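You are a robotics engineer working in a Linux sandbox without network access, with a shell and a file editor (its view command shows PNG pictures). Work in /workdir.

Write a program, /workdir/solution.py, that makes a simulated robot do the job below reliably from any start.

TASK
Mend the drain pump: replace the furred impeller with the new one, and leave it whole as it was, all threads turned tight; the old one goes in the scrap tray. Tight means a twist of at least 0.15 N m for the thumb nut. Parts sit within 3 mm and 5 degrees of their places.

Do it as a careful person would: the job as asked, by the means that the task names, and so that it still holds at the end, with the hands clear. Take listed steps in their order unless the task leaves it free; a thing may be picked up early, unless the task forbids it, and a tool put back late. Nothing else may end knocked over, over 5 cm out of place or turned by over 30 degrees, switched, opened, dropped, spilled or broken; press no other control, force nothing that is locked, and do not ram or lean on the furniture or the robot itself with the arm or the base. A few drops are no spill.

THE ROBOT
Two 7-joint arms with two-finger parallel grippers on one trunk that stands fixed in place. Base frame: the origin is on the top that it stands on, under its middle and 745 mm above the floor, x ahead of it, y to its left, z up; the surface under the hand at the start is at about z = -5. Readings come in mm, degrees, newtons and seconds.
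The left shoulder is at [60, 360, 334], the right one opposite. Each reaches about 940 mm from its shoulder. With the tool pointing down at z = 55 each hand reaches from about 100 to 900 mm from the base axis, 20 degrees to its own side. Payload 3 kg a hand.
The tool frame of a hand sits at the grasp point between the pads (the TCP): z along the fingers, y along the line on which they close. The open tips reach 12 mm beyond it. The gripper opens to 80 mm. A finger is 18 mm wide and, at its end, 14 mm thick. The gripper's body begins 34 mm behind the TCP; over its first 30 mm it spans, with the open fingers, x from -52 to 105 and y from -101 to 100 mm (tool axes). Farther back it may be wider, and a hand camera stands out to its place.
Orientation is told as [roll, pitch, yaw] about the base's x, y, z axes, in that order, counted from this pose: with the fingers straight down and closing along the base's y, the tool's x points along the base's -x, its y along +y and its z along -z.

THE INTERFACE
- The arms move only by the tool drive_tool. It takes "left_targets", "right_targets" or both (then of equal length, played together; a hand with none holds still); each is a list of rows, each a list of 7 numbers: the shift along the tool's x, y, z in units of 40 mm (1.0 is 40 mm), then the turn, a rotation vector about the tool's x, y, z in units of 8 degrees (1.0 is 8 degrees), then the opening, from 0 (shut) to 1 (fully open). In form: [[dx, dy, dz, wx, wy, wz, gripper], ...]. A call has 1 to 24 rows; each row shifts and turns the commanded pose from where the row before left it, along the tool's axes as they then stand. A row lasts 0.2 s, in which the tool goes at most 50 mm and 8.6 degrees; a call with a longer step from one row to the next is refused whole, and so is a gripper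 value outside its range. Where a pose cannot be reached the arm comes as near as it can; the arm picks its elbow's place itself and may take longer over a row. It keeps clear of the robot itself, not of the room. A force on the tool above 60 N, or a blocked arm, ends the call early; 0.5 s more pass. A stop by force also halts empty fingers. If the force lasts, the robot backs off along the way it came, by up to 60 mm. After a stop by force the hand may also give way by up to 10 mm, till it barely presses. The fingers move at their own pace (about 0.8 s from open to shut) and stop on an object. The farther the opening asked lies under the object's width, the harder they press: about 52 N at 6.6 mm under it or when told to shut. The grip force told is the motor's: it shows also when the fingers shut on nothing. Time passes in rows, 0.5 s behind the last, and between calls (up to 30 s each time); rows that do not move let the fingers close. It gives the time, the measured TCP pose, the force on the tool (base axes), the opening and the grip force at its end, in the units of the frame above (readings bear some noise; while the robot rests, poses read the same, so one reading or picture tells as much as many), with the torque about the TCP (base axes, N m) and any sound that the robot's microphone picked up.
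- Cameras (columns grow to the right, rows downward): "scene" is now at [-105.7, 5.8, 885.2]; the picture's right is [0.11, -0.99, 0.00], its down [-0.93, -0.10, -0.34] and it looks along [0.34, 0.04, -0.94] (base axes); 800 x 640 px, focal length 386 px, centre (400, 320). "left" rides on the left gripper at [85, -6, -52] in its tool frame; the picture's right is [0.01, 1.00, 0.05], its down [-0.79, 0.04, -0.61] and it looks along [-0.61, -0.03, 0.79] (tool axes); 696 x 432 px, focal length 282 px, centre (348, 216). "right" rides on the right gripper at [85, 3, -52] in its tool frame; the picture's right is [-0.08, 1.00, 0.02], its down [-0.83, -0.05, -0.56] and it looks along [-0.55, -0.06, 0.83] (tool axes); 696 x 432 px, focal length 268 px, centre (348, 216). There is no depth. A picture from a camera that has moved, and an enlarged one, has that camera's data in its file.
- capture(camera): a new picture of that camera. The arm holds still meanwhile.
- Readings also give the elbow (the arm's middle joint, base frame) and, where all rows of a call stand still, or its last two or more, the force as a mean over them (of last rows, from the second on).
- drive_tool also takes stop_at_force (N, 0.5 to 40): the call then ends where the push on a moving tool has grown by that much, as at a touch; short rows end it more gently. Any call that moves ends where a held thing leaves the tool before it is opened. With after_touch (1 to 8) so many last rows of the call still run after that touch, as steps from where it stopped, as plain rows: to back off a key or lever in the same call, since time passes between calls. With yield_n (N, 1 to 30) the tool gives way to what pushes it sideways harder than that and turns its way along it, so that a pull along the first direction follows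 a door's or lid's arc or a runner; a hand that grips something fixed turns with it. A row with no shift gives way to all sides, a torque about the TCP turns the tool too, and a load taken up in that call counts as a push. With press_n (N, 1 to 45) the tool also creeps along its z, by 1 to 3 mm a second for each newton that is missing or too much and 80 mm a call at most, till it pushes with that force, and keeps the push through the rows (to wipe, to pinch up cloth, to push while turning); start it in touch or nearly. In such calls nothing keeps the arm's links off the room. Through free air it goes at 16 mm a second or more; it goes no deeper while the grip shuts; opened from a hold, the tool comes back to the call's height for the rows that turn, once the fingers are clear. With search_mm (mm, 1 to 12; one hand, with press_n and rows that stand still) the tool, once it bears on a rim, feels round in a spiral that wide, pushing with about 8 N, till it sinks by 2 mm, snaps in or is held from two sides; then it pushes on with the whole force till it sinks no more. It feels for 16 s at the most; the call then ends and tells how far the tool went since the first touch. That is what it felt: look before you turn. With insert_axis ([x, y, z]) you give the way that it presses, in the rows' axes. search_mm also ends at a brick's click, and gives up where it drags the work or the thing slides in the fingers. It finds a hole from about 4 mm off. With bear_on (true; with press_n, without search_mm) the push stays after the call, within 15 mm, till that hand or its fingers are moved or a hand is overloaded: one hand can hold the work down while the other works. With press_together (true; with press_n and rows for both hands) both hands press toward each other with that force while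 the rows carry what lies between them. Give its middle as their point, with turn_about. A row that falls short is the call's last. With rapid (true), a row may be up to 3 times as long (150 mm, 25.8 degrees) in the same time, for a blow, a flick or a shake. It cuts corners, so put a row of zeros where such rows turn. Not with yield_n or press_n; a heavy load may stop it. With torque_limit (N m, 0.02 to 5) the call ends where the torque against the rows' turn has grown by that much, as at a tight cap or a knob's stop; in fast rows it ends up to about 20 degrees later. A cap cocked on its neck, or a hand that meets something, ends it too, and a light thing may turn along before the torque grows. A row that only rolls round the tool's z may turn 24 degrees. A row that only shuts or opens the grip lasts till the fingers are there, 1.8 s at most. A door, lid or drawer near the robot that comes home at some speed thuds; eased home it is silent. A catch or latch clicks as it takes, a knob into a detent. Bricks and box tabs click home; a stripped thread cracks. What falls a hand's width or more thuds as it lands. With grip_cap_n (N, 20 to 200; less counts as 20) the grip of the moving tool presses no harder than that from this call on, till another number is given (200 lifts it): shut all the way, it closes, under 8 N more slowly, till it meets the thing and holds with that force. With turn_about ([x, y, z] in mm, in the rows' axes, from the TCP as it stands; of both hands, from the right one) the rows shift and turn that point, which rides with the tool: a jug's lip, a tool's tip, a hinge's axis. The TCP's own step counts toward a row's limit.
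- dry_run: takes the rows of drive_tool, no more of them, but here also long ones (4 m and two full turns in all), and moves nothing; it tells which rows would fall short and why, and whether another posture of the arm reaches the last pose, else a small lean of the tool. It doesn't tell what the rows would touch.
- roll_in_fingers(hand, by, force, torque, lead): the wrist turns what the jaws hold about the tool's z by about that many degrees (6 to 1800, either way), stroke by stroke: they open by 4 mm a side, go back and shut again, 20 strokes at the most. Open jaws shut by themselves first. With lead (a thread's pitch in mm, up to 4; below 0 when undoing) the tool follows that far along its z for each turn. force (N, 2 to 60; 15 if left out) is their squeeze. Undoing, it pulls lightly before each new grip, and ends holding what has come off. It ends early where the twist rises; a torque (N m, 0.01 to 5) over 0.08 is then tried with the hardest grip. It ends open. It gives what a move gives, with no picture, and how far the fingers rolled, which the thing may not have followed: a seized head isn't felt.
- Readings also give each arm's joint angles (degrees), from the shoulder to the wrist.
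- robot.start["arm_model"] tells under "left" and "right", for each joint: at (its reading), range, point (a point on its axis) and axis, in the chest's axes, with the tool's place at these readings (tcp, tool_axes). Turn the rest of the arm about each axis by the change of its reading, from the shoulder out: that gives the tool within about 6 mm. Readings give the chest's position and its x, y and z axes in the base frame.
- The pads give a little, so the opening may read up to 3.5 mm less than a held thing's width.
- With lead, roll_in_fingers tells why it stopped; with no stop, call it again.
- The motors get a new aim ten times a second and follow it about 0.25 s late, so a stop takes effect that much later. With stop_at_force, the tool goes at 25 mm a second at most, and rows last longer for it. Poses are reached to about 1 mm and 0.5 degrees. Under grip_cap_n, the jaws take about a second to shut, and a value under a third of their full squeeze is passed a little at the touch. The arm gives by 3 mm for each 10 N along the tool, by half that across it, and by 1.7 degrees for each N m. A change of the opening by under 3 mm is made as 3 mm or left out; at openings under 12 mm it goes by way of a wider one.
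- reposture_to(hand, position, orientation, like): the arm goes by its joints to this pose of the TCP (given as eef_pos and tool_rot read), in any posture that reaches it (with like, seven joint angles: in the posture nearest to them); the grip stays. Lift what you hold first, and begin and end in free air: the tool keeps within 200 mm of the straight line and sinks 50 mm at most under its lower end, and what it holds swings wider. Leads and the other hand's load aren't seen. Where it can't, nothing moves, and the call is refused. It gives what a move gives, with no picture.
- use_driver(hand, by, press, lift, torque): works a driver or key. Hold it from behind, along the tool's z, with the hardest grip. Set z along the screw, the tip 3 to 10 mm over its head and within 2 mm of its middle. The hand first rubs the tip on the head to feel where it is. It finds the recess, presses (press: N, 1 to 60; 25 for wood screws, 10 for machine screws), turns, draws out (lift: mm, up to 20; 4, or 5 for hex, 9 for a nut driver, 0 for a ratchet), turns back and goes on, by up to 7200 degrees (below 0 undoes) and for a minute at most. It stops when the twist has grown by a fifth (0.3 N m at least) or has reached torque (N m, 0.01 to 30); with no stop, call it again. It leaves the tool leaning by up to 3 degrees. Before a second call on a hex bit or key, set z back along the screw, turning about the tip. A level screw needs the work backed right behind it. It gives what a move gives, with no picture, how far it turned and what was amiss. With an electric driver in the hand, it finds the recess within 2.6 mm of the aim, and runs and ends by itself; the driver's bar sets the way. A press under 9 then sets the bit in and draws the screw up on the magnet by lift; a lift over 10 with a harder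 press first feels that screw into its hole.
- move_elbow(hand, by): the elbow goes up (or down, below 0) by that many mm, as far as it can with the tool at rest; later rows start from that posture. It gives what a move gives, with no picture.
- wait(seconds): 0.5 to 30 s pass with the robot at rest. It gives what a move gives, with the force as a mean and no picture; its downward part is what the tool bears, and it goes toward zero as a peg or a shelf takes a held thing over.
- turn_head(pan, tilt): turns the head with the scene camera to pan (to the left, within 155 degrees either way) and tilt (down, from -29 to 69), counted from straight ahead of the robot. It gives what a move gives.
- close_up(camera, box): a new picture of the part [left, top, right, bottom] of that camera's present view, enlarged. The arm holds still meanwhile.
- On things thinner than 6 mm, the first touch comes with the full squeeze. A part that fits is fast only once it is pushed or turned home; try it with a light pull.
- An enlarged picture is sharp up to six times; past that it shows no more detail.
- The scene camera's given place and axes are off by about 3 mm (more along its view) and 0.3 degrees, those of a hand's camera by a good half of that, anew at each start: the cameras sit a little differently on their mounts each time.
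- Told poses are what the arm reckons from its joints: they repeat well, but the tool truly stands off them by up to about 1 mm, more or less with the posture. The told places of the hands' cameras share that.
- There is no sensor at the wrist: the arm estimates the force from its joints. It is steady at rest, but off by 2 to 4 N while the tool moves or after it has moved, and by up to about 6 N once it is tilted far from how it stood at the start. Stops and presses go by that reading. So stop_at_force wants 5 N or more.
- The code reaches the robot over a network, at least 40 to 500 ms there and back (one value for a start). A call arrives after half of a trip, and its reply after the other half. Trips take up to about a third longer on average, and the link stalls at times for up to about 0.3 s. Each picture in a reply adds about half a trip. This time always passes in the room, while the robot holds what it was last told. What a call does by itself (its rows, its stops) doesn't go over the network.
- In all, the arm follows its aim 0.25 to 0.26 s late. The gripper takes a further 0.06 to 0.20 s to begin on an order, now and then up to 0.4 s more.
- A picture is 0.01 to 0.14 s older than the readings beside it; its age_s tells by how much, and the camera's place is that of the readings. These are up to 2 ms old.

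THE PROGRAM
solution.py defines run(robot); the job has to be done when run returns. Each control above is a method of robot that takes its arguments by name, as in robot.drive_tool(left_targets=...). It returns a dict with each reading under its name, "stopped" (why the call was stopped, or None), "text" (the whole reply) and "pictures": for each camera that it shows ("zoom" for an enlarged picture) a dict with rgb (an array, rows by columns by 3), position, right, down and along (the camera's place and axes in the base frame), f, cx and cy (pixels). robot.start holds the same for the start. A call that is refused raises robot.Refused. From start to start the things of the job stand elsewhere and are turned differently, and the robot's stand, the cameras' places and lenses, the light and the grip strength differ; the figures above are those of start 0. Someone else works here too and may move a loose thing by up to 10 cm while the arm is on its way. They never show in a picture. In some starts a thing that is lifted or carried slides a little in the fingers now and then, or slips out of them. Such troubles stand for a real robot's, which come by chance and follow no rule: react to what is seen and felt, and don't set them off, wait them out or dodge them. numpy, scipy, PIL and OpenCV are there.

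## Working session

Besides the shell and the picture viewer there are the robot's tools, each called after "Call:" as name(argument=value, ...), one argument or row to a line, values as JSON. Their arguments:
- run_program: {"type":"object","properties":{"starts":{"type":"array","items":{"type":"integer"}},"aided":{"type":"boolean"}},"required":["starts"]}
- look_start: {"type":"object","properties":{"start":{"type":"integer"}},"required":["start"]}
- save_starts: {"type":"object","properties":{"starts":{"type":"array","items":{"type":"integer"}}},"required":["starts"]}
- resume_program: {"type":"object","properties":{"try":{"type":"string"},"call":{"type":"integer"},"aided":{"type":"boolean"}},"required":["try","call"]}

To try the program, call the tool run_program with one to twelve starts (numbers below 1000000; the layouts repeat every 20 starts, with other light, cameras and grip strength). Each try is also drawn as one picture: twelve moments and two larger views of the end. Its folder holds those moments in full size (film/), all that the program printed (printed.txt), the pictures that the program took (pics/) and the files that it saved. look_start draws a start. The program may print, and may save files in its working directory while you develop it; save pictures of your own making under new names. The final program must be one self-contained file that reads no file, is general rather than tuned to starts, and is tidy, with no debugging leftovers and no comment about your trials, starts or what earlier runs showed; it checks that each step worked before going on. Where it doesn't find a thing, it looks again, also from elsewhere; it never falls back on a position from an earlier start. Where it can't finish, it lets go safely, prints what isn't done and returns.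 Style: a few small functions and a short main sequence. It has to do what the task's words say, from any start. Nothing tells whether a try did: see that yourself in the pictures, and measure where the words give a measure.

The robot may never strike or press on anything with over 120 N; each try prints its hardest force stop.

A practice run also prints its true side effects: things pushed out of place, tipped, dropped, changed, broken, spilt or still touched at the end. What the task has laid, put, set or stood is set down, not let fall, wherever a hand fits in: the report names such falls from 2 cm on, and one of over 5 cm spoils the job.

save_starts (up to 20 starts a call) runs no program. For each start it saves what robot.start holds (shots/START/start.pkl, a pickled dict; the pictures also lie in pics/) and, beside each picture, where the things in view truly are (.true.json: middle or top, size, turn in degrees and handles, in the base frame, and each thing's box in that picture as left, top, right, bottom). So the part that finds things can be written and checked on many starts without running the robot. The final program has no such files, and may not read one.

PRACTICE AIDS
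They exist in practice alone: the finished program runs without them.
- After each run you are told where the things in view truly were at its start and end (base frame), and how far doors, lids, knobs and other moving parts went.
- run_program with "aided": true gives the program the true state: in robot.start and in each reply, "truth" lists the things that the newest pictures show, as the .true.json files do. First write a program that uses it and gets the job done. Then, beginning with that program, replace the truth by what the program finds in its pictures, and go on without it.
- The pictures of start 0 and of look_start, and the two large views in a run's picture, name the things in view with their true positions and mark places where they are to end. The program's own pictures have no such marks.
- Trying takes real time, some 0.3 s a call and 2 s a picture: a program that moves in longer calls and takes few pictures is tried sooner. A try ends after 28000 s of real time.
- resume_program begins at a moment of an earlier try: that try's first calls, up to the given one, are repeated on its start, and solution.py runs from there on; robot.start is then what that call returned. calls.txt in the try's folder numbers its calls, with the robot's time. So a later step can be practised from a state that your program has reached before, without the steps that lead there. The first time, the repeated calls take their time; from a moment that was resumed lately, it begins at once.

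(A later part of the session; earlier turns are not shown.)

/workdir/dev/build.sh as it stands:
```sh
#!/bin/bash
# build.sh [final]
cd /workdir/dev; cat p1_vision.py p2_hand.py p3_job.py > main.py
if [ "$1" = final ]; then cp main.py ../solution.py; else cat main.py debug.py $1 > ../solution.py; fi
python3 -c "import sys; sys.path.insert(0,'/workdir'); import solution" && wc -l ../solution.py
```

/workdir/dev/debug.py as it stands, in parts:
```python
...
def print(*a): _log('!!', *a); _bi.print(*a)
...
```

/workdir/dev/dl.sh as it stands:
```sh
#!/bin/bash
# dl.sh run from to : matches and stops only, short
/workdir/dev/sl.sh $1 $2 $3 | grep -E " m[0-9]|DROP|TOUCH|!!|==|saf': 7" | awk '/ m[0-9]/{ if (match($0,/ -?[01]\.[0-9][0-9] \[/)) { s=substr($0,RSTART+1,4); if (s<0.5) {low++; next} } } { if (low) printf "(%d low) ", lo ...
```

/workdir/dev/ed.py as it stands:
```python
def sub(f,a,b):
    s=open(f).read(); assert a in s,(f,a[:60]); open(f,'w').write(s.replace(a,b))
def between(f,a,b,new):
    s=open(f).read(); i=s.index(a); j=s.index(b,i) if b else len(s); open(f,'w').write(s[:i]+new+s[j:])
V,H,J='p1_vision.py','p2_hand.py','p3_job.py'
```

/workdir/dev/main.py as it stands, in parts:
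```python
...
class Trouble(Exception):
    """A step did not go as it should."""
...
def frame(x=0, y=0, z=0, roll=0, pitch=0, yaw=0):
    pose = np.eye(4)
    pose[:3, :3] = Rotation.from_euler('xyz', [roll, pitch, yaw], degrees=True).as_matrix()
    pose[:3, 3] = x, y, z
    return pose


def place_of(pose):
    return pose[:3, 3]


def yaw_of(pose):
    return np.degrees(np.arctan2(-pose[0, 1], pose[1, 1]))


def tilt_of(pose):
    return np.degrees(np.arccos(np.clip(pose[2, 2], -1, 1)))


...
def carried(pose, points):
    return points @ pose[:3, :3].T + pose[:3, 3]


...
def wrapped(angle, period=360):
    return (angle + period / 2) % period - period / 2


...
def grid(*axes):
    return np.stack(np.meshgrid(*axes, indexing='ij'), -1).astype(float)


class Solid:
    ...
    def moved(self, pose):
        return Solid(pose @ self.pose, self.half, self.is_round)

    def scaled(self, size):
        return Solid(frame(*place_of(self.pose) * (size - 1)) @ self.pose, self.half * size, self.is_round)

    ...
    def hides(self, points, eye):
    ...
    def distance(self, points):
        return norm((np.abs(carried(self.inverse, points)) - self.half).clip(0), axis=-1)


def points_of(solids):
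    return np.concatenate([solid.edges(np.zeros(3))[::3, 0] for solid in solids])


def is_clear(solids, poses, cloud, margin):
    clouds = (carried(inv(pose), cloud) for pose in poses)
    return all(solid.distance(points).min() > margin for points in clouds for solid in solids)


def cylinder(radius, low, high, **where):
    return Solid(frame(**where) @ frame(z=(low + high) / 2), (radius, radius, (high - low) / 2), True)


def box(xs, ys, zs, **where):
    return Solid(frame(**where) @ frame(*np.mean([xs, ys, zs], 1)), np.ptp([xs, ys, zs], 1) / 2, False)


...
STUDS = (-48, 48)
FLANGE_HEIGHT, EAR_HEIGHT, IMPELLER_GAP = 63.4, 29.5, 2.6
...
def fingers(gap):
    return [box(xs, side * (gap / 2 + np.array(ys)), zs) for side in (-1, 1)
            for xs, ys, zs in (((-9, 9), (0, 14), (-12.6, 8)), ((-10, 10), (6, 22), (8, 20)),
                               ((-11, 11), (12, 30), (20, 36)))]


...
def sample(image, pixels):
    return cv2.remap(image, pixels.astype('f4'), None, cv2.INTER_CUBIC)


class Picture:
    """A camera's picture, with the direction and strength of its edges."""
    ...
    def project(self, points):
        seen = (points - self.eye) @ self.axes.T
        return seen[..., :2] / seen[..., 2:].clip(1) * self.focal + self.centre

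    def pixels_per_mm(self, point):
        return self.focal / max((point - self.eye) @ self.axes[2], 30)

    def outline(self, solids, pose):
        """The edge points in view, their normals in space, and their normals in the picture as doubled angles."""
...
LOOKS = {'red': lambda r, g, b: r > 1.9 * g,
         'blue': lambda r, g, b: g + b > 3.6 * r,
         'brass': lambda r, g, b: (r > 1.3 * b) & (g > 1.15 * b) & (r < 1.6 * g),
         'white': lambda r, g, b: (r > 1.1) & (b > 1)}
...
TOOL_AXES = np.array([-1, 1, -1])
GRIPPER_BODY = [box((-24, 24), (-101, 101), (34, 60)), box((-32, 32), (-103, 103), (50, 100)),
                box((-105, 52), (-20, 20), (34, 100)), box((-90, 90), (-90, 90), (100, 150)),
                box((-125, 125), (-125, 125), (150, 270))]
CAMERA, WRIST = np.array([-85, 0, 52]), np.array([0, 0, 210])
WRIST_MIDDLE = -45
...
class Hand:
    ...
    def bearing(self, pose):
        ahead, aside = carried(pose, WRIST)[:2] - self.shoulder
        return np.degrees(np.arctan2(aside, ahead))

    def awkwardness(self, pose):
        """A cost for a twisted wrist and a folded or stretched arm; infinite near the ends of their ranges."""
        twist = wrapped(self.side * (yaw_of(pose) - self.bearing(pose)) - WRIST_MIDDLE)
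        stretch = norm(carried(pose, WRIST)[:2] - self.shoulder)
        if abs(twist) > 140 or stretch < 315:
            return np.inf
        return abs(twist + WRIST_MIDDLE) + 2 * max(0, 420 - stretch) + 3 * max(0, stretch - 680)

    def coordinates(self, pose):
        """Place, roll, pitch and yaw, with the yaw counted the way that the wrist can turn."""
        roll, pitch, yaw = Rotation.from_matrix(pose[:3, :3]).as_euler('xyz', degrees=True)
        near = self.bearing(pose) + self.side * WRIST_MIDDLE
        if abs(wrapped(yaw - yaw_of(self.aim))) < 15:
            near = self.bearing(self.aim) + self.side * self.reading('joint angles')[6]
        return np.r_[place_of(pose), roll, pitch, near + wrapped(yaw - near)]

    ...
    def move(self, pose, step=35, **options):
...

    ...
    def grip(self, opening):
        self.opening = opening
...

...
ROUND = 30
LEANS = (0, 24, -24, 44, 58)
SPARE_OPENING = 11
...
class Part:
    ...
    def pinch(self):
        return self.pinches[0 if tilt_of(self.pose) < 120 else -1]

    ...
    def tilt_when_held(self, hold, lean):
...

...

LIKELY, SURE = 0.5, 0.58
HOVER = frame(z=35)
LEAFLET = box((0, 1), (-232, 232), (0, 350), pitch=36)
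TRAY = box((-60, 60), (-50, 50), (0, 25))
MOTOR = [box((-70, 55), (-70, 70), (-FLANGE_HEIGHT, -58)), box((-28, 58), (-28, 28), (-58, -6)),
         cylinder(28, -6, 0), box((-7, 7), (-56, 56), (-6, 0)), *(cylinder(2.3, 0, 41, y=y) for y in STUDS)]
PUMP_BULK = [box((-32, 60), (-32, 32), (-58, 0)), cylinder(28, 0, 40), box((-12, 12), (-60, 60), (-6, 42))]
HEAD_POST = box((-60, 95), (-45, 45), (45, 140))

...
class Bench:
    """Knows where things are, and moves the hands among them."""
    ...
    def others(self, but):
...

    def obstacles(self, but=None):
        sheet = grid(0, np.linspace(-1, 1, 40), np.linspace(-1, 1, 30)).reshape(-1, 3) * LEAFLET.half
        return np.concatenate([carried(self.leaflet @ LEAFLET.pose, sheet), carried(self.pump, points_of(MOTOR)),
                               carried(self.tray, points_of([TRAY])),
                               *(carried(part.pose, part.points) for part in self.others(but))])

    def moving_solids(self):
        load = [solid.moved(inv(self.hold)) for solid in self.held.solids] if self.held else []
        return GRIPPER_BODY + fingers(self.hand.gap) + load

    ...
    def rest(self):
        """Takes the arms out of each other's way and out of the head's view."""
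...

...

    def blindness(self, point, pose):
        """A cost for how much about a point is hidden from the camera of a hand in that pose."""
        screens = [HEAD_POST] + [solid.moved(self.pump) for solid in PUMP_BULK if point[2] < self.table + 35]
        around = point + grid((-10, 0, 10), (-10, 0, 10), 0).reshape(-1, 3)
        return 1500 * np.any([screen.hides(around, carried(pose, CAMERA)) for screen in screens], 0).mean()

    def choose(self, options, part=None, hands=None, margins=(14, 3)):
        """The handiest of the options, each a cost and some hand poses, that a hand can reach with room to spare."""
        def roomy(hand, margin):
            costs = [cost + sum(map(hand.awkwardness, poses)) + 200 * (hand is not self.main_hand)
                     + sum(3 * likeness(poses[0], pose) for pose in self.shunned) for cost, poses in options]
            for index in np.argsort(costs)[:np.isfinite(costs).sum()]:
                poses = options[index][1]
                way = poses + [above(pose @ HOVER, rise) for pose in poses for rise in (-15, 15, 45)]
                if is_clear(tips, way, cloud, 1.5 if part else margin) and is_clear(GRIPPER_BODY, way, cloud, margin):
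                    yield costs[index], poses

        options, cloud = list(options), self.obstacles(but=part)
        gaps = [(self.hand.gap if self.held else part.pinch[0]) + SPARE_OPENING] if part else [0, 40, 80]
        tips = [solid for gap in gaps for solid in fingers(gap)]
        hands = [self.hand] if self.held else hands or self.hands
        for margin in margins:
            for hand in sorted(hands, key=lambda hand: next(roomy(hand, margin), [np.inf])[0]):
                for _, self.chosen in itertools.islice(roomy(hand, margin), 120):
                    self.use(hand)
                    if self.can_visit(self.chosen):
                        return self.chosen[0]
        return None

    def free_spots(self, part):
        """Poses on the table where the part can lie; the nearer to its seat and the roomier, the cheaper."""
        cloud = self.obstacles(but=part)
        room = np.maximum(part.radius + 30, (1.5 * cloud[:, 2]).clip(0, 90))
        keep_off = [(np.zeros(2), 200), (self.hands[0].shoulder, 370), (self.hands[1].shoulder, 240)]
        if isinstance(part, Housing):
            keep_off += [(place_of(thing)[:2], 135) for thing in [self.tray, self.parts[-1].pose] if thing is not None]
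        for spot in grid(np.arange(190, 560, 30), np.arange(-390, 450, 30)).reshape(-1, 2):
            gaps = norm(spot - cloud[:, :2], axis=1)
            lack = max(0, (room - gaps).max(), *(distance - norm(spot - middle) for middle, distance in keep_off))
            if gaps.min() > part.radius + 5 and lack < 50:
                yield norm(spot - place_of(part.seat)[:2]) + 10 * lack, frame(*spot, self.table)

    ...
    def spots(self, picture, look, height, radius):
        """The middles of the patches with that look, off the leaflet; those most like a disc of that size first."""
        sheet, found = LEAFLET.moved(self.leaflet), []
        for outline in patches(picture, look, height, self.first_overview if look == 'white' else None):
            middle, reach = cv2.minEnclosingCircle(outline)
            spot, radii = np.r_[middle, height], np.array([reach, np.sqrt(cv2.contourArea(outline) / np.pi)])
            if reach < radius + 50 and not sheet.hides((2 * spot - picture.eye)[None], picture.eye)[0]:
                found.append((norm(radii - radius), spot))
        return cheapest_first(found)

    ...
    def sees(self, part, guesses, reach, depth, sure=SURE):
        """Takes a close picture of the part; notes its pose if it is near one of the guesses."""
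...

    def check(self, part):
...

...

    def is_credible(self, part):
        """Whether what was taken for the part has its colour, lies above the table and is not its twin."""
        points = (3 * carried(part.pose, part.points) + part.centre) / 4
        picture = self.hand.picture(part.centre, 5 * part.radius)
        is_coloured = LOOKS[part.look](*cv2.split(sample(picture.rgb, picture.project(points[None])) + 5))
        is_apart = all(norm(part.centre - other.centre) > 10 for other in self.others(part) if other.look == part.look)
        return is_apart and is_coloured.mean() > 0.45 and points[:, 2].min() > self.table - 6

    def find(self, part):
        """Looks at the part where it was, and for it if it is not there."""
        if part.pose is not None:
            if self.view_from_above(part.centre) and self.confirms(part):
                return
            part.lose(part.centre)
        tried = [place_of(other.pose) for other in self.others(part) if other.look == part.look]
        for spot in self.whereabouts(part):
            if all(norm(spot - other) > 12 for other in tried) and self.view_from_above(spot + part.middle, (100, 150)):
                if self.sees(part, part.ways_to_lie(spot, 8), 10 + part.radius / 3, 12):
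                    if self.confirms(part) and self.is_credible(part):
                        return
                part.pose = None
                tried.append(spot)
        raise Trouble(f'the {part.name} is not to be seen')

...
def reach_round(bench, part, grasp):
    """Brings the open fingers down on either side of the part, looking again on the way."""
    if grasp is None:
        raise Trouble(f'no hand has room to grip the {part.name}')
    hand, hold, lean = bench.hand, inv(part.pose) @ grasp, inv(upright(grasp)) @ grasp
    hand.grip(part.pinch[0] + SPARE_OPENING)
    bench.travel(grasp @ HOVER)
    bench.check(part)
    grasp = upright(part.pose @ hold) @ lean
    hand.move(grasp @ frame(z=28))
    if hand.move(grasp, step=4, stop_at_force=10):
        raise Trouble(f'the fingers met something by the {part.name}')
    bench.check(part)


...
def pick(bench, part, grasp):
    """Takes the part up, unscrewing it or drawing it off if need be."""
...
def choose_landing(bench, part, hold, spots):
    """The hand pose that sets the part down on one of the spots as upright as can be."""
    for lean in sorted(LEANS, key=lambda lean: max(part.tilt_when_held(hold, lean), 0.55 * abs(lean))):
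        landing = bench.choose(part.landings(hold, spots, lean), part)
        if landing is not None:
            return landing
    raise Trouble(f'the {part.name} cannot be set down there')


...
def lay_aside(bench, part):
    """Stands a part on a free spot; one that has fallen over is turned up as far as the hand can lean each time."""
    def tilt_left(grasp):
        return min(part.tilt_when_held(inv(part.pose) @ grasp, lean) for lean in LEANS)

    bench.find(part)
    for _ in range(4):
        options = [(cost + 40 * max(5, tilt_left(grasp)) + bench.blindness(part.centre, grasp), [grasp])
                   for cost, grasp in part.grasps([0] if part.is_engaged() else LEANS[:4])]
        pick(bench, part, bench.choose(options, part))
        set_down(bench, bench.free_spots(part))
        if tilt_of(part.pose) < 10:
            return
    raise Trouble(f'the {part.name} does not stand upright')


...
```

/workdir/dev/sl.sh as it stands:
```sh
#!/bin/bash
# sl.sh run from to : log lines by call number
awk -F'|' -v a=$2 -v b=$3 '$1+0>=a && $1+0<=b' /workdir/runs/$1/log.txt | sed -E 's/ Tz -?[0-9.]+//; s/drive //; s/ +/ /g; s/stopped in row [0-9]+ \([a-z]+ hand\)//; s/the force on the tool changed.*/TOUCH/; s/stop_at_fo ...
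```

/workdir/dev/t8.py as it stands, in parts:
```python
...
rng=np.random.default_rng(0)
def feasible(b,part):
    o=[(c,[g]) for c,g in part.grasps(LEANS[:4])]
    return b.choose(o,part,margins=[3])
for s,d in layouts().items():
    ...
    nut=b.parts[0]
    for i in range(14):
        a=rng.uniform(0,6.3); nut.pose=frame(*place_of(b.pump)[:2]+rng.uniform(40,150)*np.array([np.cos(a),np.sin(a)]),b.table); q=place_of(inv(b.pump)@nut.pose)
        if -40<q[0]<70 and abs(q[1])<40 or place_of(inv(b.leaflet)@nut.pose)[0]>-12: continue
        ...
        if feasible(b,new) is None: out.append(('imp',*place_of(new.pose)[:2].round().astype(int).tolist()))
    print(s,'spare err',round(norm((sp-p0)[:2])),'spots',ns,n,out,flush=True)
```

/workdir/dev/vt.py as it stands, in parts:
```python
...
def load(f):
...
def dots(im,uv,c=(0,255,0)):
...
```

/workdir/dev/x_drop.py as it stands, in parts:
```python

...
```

View /workdir/tmp/c.jpg

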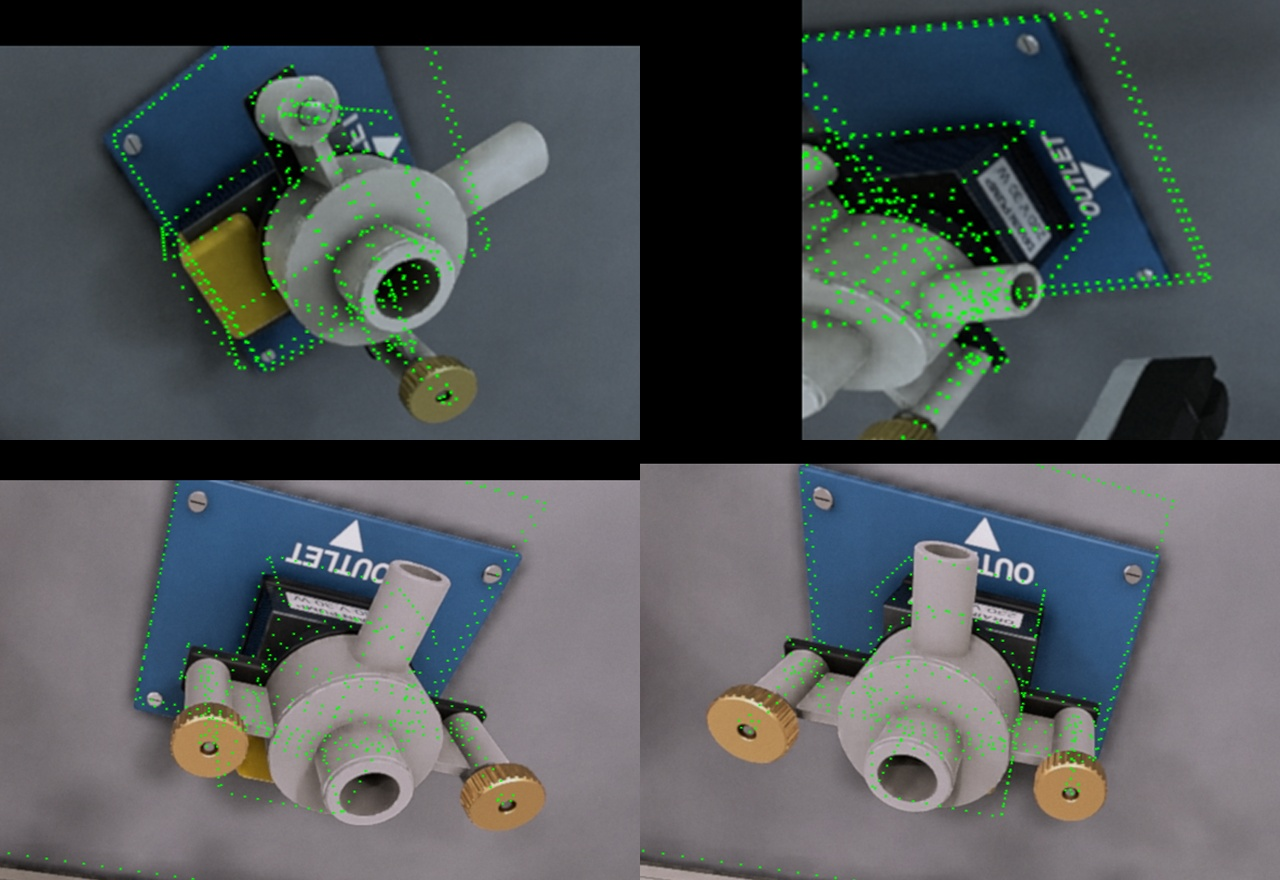

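```bash
cd /workdir/dev; cat > x_side.py <<'E'

def _run(robot):
    b = Bench(robot); r, l = b.hands; b.rest()
    r.grip(22); l.grip(80); out = []
    r.move(frame(380, -140, 330, yaw=0)); l.move(frame(380, 260, 330, yaw=-90)); l.move(frame(380, 230, 330, pitch=-50, yaw=90 - 180))
    for p, y in ((-50, -90),):
        pass
    l.move(frame(380, 260, 350, yaw=0)); l.move(frame(380, 230, 350, yaw=90))
    with suppress(Trouble): l.move(frame(380, 150, 290, pitch=55, yaw=90))
    out.append((r.pose, robot.capture(camera='left')['pictures']['left']))
    with suppress(Trouble): r.move(frame(380, -170, 280, yaw=90))
    out.append((r.pose, robot.capture(camera='left')['pictures']['left']))
    _pk.dump(out, open('side.pkl', 'wb'))
E
sed -i 's/; l.move(frame(380, 260, 330, yaw=-90)); l.move(frame(380, 230, 330, pitch=-50, yaw=90 - 180))//' x_side.py; ./build.sh x_side.py
```

```text
1188 ../solution.py
```

Call:
run_program(
  starts=[34],
  aided=true,
)

```text
start 34: the program ran to its end; ended at 28 s after 15 calls; force stops 0; side effects: none; picture: runs/033_start34/film.png
truly, at the start (base frame, mm): new impeller middle [316.0, -285.0, 4.0], turned 68.0 degrees; pump housing middle [292.0, 46.0, 82.0], turned -89.0 degrees; thumb nut middle [305.0, 93.0, 93.0], turned 166.0 degrees; thumb nut middle [306.0, -1.0, 93.0], turned 24.0 degrees; scrap tray top [437.0, -247.0, -2.0], turned -78.0 degrees; leaflet middle [622.0, 63.0, 128.0], turned -94.0 degrees; scrap tray middle [437.0, -247.0, 7.0], turned -78.0 degrees
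truly, at the end (base frame, mm): new impeller middle [316.0, -285.0, 4.0], turned 68.0 degrees; pump housing middle [292.0, 46.0, 82.0], turned -89.0 degrees; thumb nut middle [305.0, 93.0, 93.0], turned 166.0 degrees; thumb nut middle [306.0, -1.0, 93.0], turned 24.0 degrees; furred impeller middle [306.0, 46.0, 70.0], turned -89.0 degrees; scrap tray top [437.0, -247.0, -2.0], turned -78.0 degrees; scrap tray middle [437.0, -247.0, 7.0], turned -78.0 degrees; leaflet middle [622.0, 63.0, 128.0], turned -94.0 degrees
```

```bash
cd /workdir/dev; ./sl.sh 033_start34 11 15 j | cut -c1-200; cat > t16.py <<'E'
from mock import *
ims=[]
for pose,x in pickle.load(open('/workdir/runs/033_start34/side.pkl','rb')):
    P=Picture(x); c=P.project(carried(pose,np.array([0,0,90.]))); k=700/(420*P.pixels_per_mm(place_of(pose)))
    M=np.array([[k,0,350-k*c[0]],[0,k,330-k*c[1]]]); im=cv2.warpAffine(P.rgb.astype('u1'),M,(700,660),flags=cv2.INTER_CUBIC)
    dots(im,P.project(P.outline(GRIPPER_BODY+fingers(22),pose)[0])*k+M[:,2]); ims.append(im); print(carried(inv(pose),P.eye),c)
cv2.imwrite('/workdir/tmp/c.jpg',np.hstack(ims)[...,::-1])
E
python3 t16.py
```

```text
11|22 l [380.1 230.1 349.3] [0.2 -0.1 89.9] F[-1 2 -0] gap 80.0 j[29 -38 -6 151 -4 67 116] 
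12|24 l [379.6 150.5 289.4] [0.0 55.2 89.7] F[1 5 -1] gap 80.0 j[57 -39 -41 165 50 36 70] 
14|28 r [379.4 -170.6 279.3] [-0.1 0.0 90.1] F[-0 1 -1] gap 22.3 j[79 -39 -47 153 -32 60 -34] 
15|28 == END real=24
[  0.61579514 284.91075079  63.00107047] [ 319.6210849  -516.87677371]
[3.15001091e+02 1.50903161e-01 1.14200437e+02] [ 330.45286721 -256.94187839]
```

View /workdir/tmp/c.jpg

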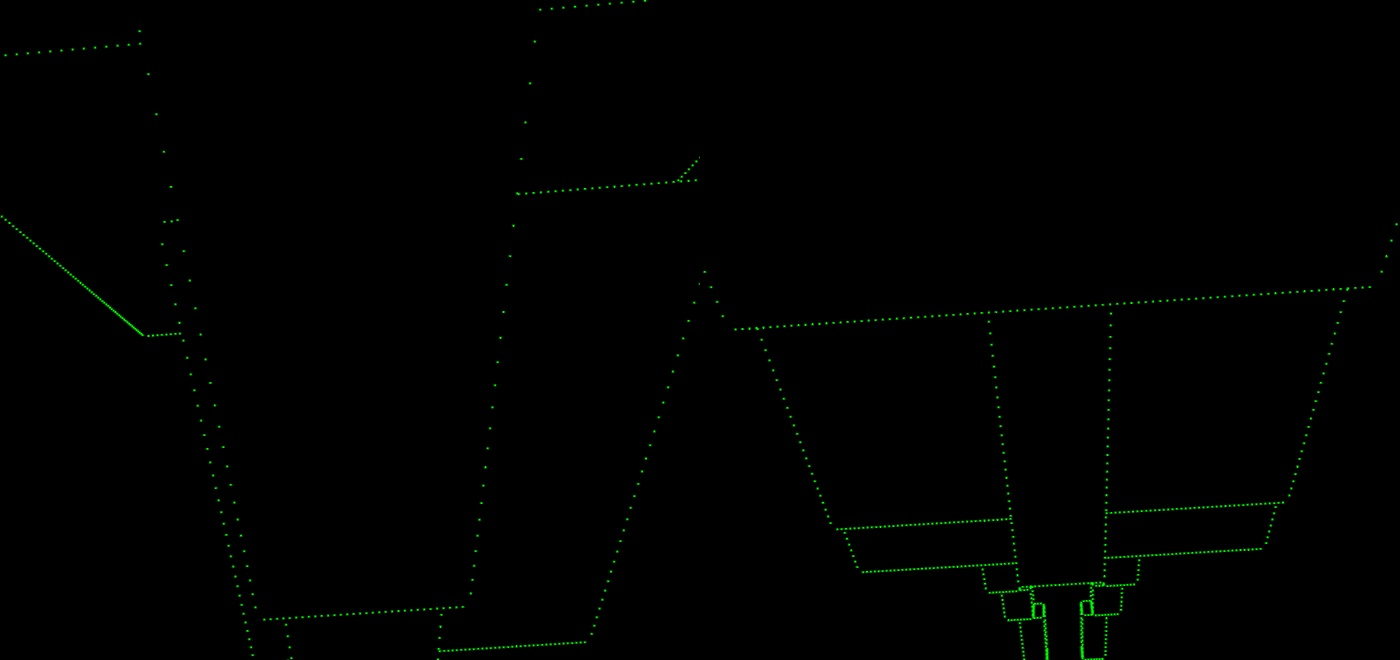

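```bash
cd /workdir/dev; cat > x_side.py <<'E'

def _run(robot):
    b = Bench(robot); r, l = b.hands; b.rest()
    r.grip(22); l.grip(80); out = []
    r.move(frame(430, -170, 330, yaw=0)); l.move(frame(430, 150, 400, yaw=-90))
    with suppress(Trouble): l.move(frame(430, 70, 375, pitch=-40, yaw=-90))
    out.append((r.pose, robot.capture(camera='left')['pictures']['left']))
    with suppress(Trouble): r.move(frame(430, -170, 330, yaw=90))
    out.append((r.pose, robot.capture(camera='left')['pictures']['left']))
    _pk.dump(out, open('side.pkl', 'wb'))
E
./build.sh x_side.py; sed -i 's/033_start/034_start/' t16.py
```

```text
1185 ../solution.py
```

Call:
run_program(
  starts=[34],
  aided=true,
)

```text
start 34: the program ran to its end; ended at 25 s after 14 calls; force stops 0; side effects: none; picture: runs/034_start34/film.png
truly, at the start (base frame, mm): new impeller middle [316.0, -285.0, 4.0], turned 68.0 degrees; pump housing middle [292.0, 46.0, 82.0], turned -89.0 degrees; thumb nut middle [305.0, 93.0, 93.0], turned 166.0 degrees; thumb nut middle [306.0, -1.0, 93.0], turned 24.0 degrees; scrap tray top [437.0, -247.0, -2.0], turned -78.0 degrees; leaflet middle [622.0, 63.0, 128.0], turned -94.0 degrees; scrap tray middle [437.0, -247.0, 7.0], turned -78.0 degrees
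truly, at the end (base frame, mm): new impeller middle [316.0, -285.0, 4.0], turned 68.0 degrees; pump housing middle [292.0, 46.0, 82.0], turned -89.0 degrees; thumb nut middle [305.0, 93.0, 93.0], turned 166.0 degrees; thumb nut middle [306.0, -1.0, 93.0], turned 24.0 degrees; scrap tray top [437.0, -247.0, -2.0], turned -78.0 degrees; scrap tray middle [437.0, -247.0, 7.0], turned -78.0 degrees; leaflet middle [622.0, 63.0, 128.0], turned -94.0 degrees
```

```bash
cd /workdir/dev; python3 t16.py
```

```text
[  1.65017201 343.2481705   29.2981293 ] [357.96086364 379.93751133]
[344.14729593  -1.55086388  28.80214446] [358.11214857 380.64487791]
```

View /workdir/tmp/c.jpg

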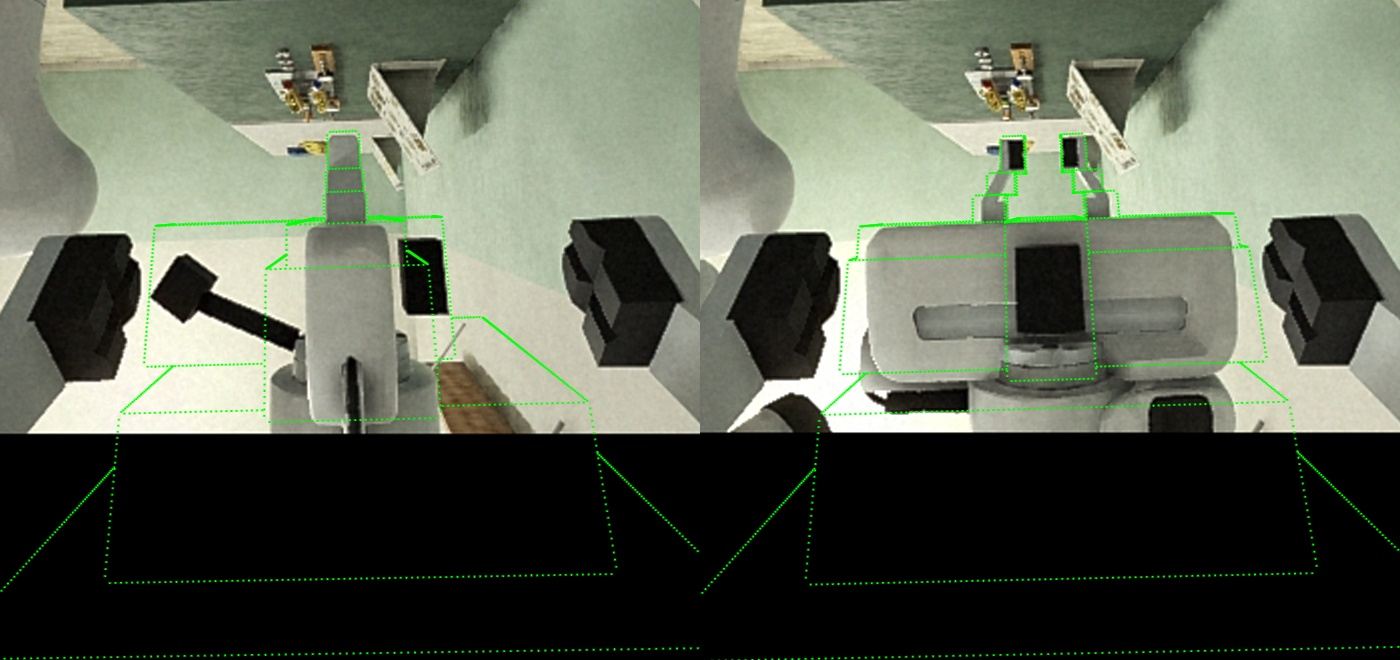

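```bash
cd /workdir/dev; cat >> t16.py <<'E'
for (pose,x),ax,pts in zip(pickle.load(open('/workdir/runs/034_start34/side.pkl','rb')),(1,0),(
  [('cam',12,185,254),('cam',12,151,296),('cam',12,217,278),('cam',12,187,322),('blk',15,442,239),('blk',15,448,314),('body',97,305,260),('body',97,392,260),('body',97,306,400),('body',97,398,400),('top',90,345,226),('wrist',0,270,385),('wrist',0,439,385),('wrist',0,275,368)],
  [('blk',52,315,246),('blk',52,380,244),('body',18,167,280),('body',18,536,280),('pilot',45,535,400),('pilot',45,480,378),('cable',-20,166,398)])):
    P=Picture(x); c=P.project(carried(pose,np.array([0,0,90.]))); k=700/(420*P.pixels_per_mm(place_of(pose))); e=carried(inv(pose),P.eye)
    for n,lev,u,v in pts:
        px=(np.array([u,v])-[350,330])/k+c; r=pose[:3,:3].T@(np.r_[(px-P.centre)/P.focal,1]@P.axes); print(n,(e+r*(lev-e[ax])/r[ax]).round())
import glob
for h in ('left','right'):
    C=[]
    for f in glob.glob('/workdir/shots/*/start.pkl'):
        s=pickle.load(open(f,'rb')); C.append(carried(inv(frame(*s[h+'_eef_pos'],*s[h+'_tool_rot'])),np.array(s['pictures'][h]['position'])))
    print(len(C),np.min(C,0).round(),np.max(C,0).round())
s=load(sorted(glob.glob('/workdir/runs/031_start34/pics/*right.png'))[0]) if glob.glob('/workdir/runs/031_start34/pics/*right.png') else None
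E
python3 t16.py
```

```text
[  1.65017201 343.2481705   29.2981293 ] [357.96086364 379.93751133]
[344.14729593  -1.55086388  28.80214446] [358.11214857 380.64487791]
cam [-89.  12.  49.]
cam [-106.   12.   69.]
cam [-71.  12.  62.]
cam [-86.  12.  82.]
blk [52. 15. 45.]
blk [51. 15. 81.]
body [-17.  97.  48.]
body [18. 97. 49.]
body [-17.  97.  95.]
body [17. 97. 96.]
top [-0. 90. 36.]
wrist [-43.   0. 114.]
wrist [ 45.   0. 116.]
wrist [-41.   0. 107.]
blk [52. 15. 45.]
blk [ 52. -16.  45.]
body [18. 96. 61.]
body [ 18. -98.  67.]
pilot [ 45. -82. 112.]
pilot [ 45. -59. 103.]
cable [-20. 104. 124.]
20 [-94.  -5.  49.] [-82.   7.  55.]
20 [-92.  -5.  50.] [-82.   5.  56.]
```

```bash
cd /workdir/dev; for s in 26 35 30; do echo --- $s; n=$(grep "DROP housing" ../runs/031_start$s/log.txt | head -1 | cut -d'|' -f1); ./dl.sh 031_start$s $n $((n+170)) | head -24; done; n=$(grep "was blocked" ../runs/031_start30/log.txt | head -1 | cut -d'|' -f1); ./sl.sh 031_start30 $((n-3)) $n j | cut -c1-170; n=$(grep "found no way" ../runs/031_start26/log.txt | head -1 | cut -d'|' -f1); ./sl.sh 031_start26 $((n-2)) $n j | cut -c1-170
```

```text
--- 26
385 * DROP housing [5 10 122]
386 !! lay_aside: practice drop
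(1 low) 397 m57 housing 0.59 [215 104 121]y-174t90 TRUE furred [263 134 65]t0
398 m58 housing 0.64 [215 104 121]y-174t90 TRUE furred [263 134 65]t0
399 !! lay_aside: no hand has room to grip the housing
(10 low) 503 !! lay_aside: the housing is not to be seen
--- 35
269 * DROP housing [20 -31 105]
270 !! lay_aside: practice drop
281 m42 housing 0.55 [240 75 86]y177t92 TRUE furred [292 90 68]t0
285 m43 housing 0.59 [240 66 125]y176t92 TRUE furred [292 90 68]t0
286 m44 housing 0.66 [240 62 128]y176t92 TRUE furred [292 90 68]t0
287 !! lay_aside: no hand has room to grip the housing
(3 low) 317 m48 housing 0.87 [426 -79 -10]y-12t0 TRUE pump ho[412 -77 16]t0
318 m49 housing 0.85 [426 -79 -10]y-11t0 TRUE pump ho[412 -77 16]t0
324 m50 housing 0.85 [425 -80 -10]y-12t0 TRUE pump ho[412 -77 16]t0
327 m51 housing 0.83 [425 -79 -10]y-12t0 TRUE pump ho[412 -77 16]t0
330 m52 housing(held) 0.79 [426 -80 4]y-11t0 TRUE pump ho[412 -77 31]t0
335 * r {'saf': 7} [550 -360 35] [0 -0 -0]
336 m53 housing(held) 0.83 [550 -360 -10]y-15t0 TRUE pump ho[537 -356 16]t0
342 m54 housing 0.88 [551 -360 -10]y-15t0 TRUE pump ho[537 -356 16]t0
342 == scrap furred impeller
362 m55 furred 0.80 [293 90 57]y-5t0 TRUE furred [292 90 68]t0
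373 m56 furred 0.82 [292 89 57]y-5t0 TRUE furred [292 90 68]t0
376 m57 furred 0.73 [292 89 57]y-5t0 TRUE furred [292 90 68]t0
388 * DROP furred impeller [-7 -19 76]
389 !! scrap: practice drop
--- 30
339 * DROP housing [1 7 122]
340 !! lay_aside: practice drop
347 m55 housing 0.53 [265 40 98]y-172t89 TRUE furred [317 65 72]t0
351 m56 housing 0.58 [266 32 132]y-172t89 TRUE furred [317 65 72]t0
365 m57 housing 0.89 [170 -33 -3]y35t0 TRUE pump ho[159 -40 21]t0
366 m58 housing 0.89 [170 -33 -3]y35t0 TRUE pump ho[159 -40 21]t0
371 m59 housing 0.89 [170 -33 -3]y35t0 TRUE pump ho[159 -40 21]t0
374 m60 housing 0.89 [170 -32 -3]y35t0 TRUE pump ho[159 -40 21]t0
377 m61 housing(held) 0.82 [173 -28 10]y35t0 TRUE pump ho[162 -36 35]t0
382 * r {'saf': 7} [310 239 43] [0 23 149]
383 m62 housing(held) 0.83 [310 239 -3]y119t0 TRUE pump ho[317 228 21]t0
389 m63 housing 0.92 [310 238 -3]y119t0 TRUE pump ho[317 228 21]t0
389 == scrap furred impeller
408 m64 furred 0.81 [318 65 61]y5t0 TRUE furred [317 65 72]t0
419 m65 furred 0.81 [318 64 61]y5t0 TRUE furred [317 65 72]t0
422 m66 furred 0.71 [318 64 61]y5t0 TRUE furred [317 65 72]t0
434 * DROP furred impeller [-7 -18 78]
435 !! scrap: practice drop
250|810 r [307.3 346.3 75.0] [0.3 -23.9 74.7] F[2 3 -3] gap 20.2 j[60 48 10 95 -17 14 6] 
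251|815 r [190.7 119.3 74.1] [-0.3 -24.2 30.4] F[2 4 0] gap 20.2 j[127 29 -46 146 -5 -1 62] 
252|816 r [190.8 119.6 48.3] [0.3 -24.0 30.2] F[1 3 -0] gap 20.2 j[121 33 -40 145 -4 -5 62] 
253|819 * r {'saf': 7} [191.0 120.0 21.9] [0.3 -24.0 30.1] F[0 2 -0] gap 20.2 j[118 37 -36 143 -3 -8 63] : the arm was blocked (arm near the robo 
253|819 !! lay_aside: : the arm was blocked (arm near the robot's body)
241|752 r [331.6 -0.1 429.8] [0.1 0.2 49.8] F[1 -2 -3] gap 20.0 j[151 52 -122 122 42 92 -32] 
242|753 r [331.7 0.1 429.7] [0.1 0.2 49.8] F[1 -2 -3] gap 20.0 j[151 52 -122 122 42 92 -32] 
243|753 r [330.5 0.2 430.4] [0.1 0.2 49.8] F[1 -1 -3] gap 20.0 j[151 52 -122 122 42 92 -32] 
243|753 REFUSED reposture_to it found no way there; nothing moved
```

```bash
cd /workdir/dev; cat > /tmp/e.py <<'E'
from ed import *
sub(V,'''        return norm((np.abs(carried(self.inverse, points)) - self.half).clip(0), axis=-1)
''','''        """How far the points are from the box about it; below zero inside."""
        excess = np.abs(carried(self.inverse, points)) - self.half
        return norm(excess.clip(0), axis=-1) + excess.max(-1).clip(max=0)
''')
between(H,'GRIPPER_BODY = ','CAMERA, WRIST','''GRIPPER_BODY = [box((-22, 22), (-101, 101), (34, 100)), box((-30, 30), (-60, 60), (65, 100)),
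                box((-103, 53), (-20, 20), (44, 105)), box((-120, 0), (-20, 20), (58, 90)),
                box((-50, 75), (-92, 105), (100, 160)), box((-125, 125), (-125, 125), (160, 270))]
''')
between(H,'    def awkwardness(','    def coordinates(','''    def awkwardness(self, pose):
        """A cost for a twisted or bent wrist and a folded or stretched arm; infinite near the ends of their ranges."""
        twist = wrapped(self.side * (yaw_of(pose) - self.bearing(pose)) - WRIST_MIDDLE)
        stretch = norm(carried(pose, WRIST)[:2] - self.shoulder)
        bend = norm(place_of(pose)[:2] - self.shoulder) - stretch
        if abs(twist) > 140 or stretch < 315:
            return np.inf
        return abs(twist + WRIST_MIDDLE) + 2 * max(0, 420 + 2 * max(0, bend) - stretch) + 3 * max(0, stretch - 680)

''')
sub(J,'LEANS = (0, 24, -24, 44, 58)','LEANS = (0, 13, -13, 28, -28, 40, 50, 58)')
sub(J,'LEANS[:4]','LEANS[:-1]')
sub(J,'''        return self.pinches[0 if tilt_of(self.pose) < 120 else -1]''','''        return self.pinches[0 if self.pose is None or tilt_of(self.pose) < 120 else -1]''')
between(J,'MOTOR = ','HEAD_POST = ','''MOTOR = [box((-56, 56), (-71, 71), (-FLANGE_HEIGHT, -58)), box((-26, 53), (-26, 26), (-58, -10)),
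         cylinder(28, -10, 0), box((-7, 7), (-56, 56), (-6, 0)), *(cylinder(2.3, 0, 41, y=y) for y in STUDS)]
''')
between(J,'    def obstacles(','    def moving_solids(','''    def solids(self, but=None):
        things = [(self.pump, [solid.scaled(self.size) for solid in MOTOR]), (self.tray, [TRAY])]
        things += [(part.pose, part.solids) for part in self.others(but)]
        return [solid.moved(pose) for pose, solids in things for solid in solids]

    def obstacles(self, but=None):
        sheet = grid(0, np.linspace(-1, 1, 40), np.linspace(-1, 1, 30)).reshape(-1, 3) * LEAFLET.half
        return np.concatenate([carried(self.leaflet @ LEAFLET.pose, sheet), points_of(self.solids(but))])

''')
between(J,'    def blindness(','    def choose(','''    def blindness(self, point, pose):
        """A cost for how much about a point is hidden from the camera of a hand in that pose."""
        screens = [solid for solid in self.solids() + [HEAD_POST] if solid.distance(point) > 6]
        around = point + grid((-7, 0, 7), (-7, 0, 7), 0).reshape(-1, 3)
        is_hidden = np.any([screen.hides(around, carried(pose, CAMERA)) for screen in screens], 0)
        return 1500 * is_hidden.mean() * (point[2] < self.table + 20)

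''')
sub(J,'margins=(14, 3)):','margins=(14, 3, -3)):')
sub(J,'''                if is_clear(tips, way, cloud, 1.5 if part else margin) and is_clear(GRIPPER_BODY, way, cloud, margin):
''','''                tip_margin = min(1.5, margin) if part else margin
                if is_clear(tips, way, cloud, tip_margin) and is_clear(GRIPPER_BODY, way, cloud, margin):
''')
sub(J,'''        room = np.maximum(part.radius + 30, (1.5 * cloud[:, 2]).clip(0, 90))
''','''        room = np.maximum(part.radius + 30, (1.5 * cloud[:, 2]).clip(0, 90))
        room_to_tumble = 130 * (tilt_of(part.pose) > 60)
''')
sub(J,'''                yield norm(spot - place_of(part.seat)[:2]) + 10 * lack''','''                lack += max(0, room_to_tumble - gaps.min())
                yield norm(spot - place_of(part.seat)[:2]) + 10 * lack''')
sub(J,'''        sheet, found = LEAFLET.moved(self.leaflet), []''','''        sheet, found = LEAFLET.moved(self.leaflet @ frame(x=25)), []''')
between(J,'    def is_credible(','    def find(self','''    def is_credible(self, part):
        """Whether what was taken for the part is above the table and not its twin, and has its colour or very shape."""
        points = (3 * carried(part.pose, part.points) + part.centre) / 4
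        twins = [other.centre for other in self.others(part) if other.look == part.look]
        if points[:, 2].min() < self.table - 6 or any(norm(part.centre - twin) < 10 for twin in twins):
            return False
        picture = self.hand.picture(part.centre, 5 * part.radius)
        colours = (sample(picture.rgb, picture.project(points[None])) + 5) / (np.median(picture.rgb) + 5)
        return LOOKS[part.look](*cv2.split(colours)).mean() > 0.45 or self.sees(part, [part.pose], 8, 8, CERTAIN)

''')
sub(J,'LIKELY, SURE = 0.5, 0.58','LIKELY, SURE, CERTAIN = 0.5, 0.58, 0.74')
sub(J,'''    if hand.move(grasp, step=4, stop_at_force=10):
        raise Trouble(f'the fingers met something by the {part.name}')
    bench.check(part)
''','''    if hand.move(grasp, step=4, stop_at_force=10) and norm(place_of(hand.pose) - place_of(grasp)) > 7:
        raise Trouble(f'the fingers met something by the {part.name}')
    bench.sees(part, [part.pose], 8, 8)
''')
sub('t8.py','LEANS[:4]','LEANS[:-1]'); sub('t8.py','margins=[3]','margins=[-3]'); sub('t8.py','''    for i in range(14):
        a=rng.uniform(0,6.3); new''','''    for i in range(0):
        a=rng.uniform(0,6.3); new''')
E
PYTHONPATH=. python3 /tmp/e.py; ./build.sh; time python3 t8.py | sed 's/spare err//'
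```

```text
1186 ../solution.py
0  5 spots 105 [6, 0] []
1  10 spots 129 [8, 0] []
2  4 spots 111 [13, 0] [('nut', 8, 45)]
3  5 spots 102 [12, 0] []
4  4 spots 113 [8, 0] [('nut', 22, -42)]
5  6 spots 130 [10, 0] [('nut', 38, -41), ('nut', 79, 14)]
6  2 spots 112 [12, 0] []
7  8 spots 108 [9, 0] []
8  4 spots 110 [11, 0] []
9  6 spots 91 [8, 0] []
10  3 spots 107 [11, 0] []
11  8 spots 109 [8, 0] [('nut', -42, -9)]
12  1 spots 105 [11, 0] []
13  5 spots 100 [8, 0] []
14  12 spots 109 [12, 0] [('nut', -1, -50)]
15  15 spots 88 [12, 0] [('nut', 17, -56)]
16  5 spots 95 [11, 0] [('nut', -6, 57), ('nut', 16, 50), ('nut', 7, 48)]
17  6 spots 70 [9, 0] []
18  1 spots 84 [11, 0] []
19  5 spots 71 [11, 0] []
real	1m46.044s
user	1m47.714s
sys	0m0.884s
```

```bash
cd /workdir/dev; cat > /tmp/e.py <<'E'
from ed import *
sub(J,'margins=(14, 3, -3)):','margins=(14, 3)):')
sub(J,'pick(bench, part, bench.choose(options, part))','pick(bench, part, bench.choose(options, part, margins=(14, 3, -3)))')
sub(J,'max(part.tilt_when_held(hold, lean), 0.55 * abs(lean))','np.clip(part.tilt_when_held(hold, lean), 0.55 * abs(lean), 110)')
E
PYTHONPATH=. python3 /tmp/e.py; ./build.sh x_drop.py
```

```text
1208 ../solution.py
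```

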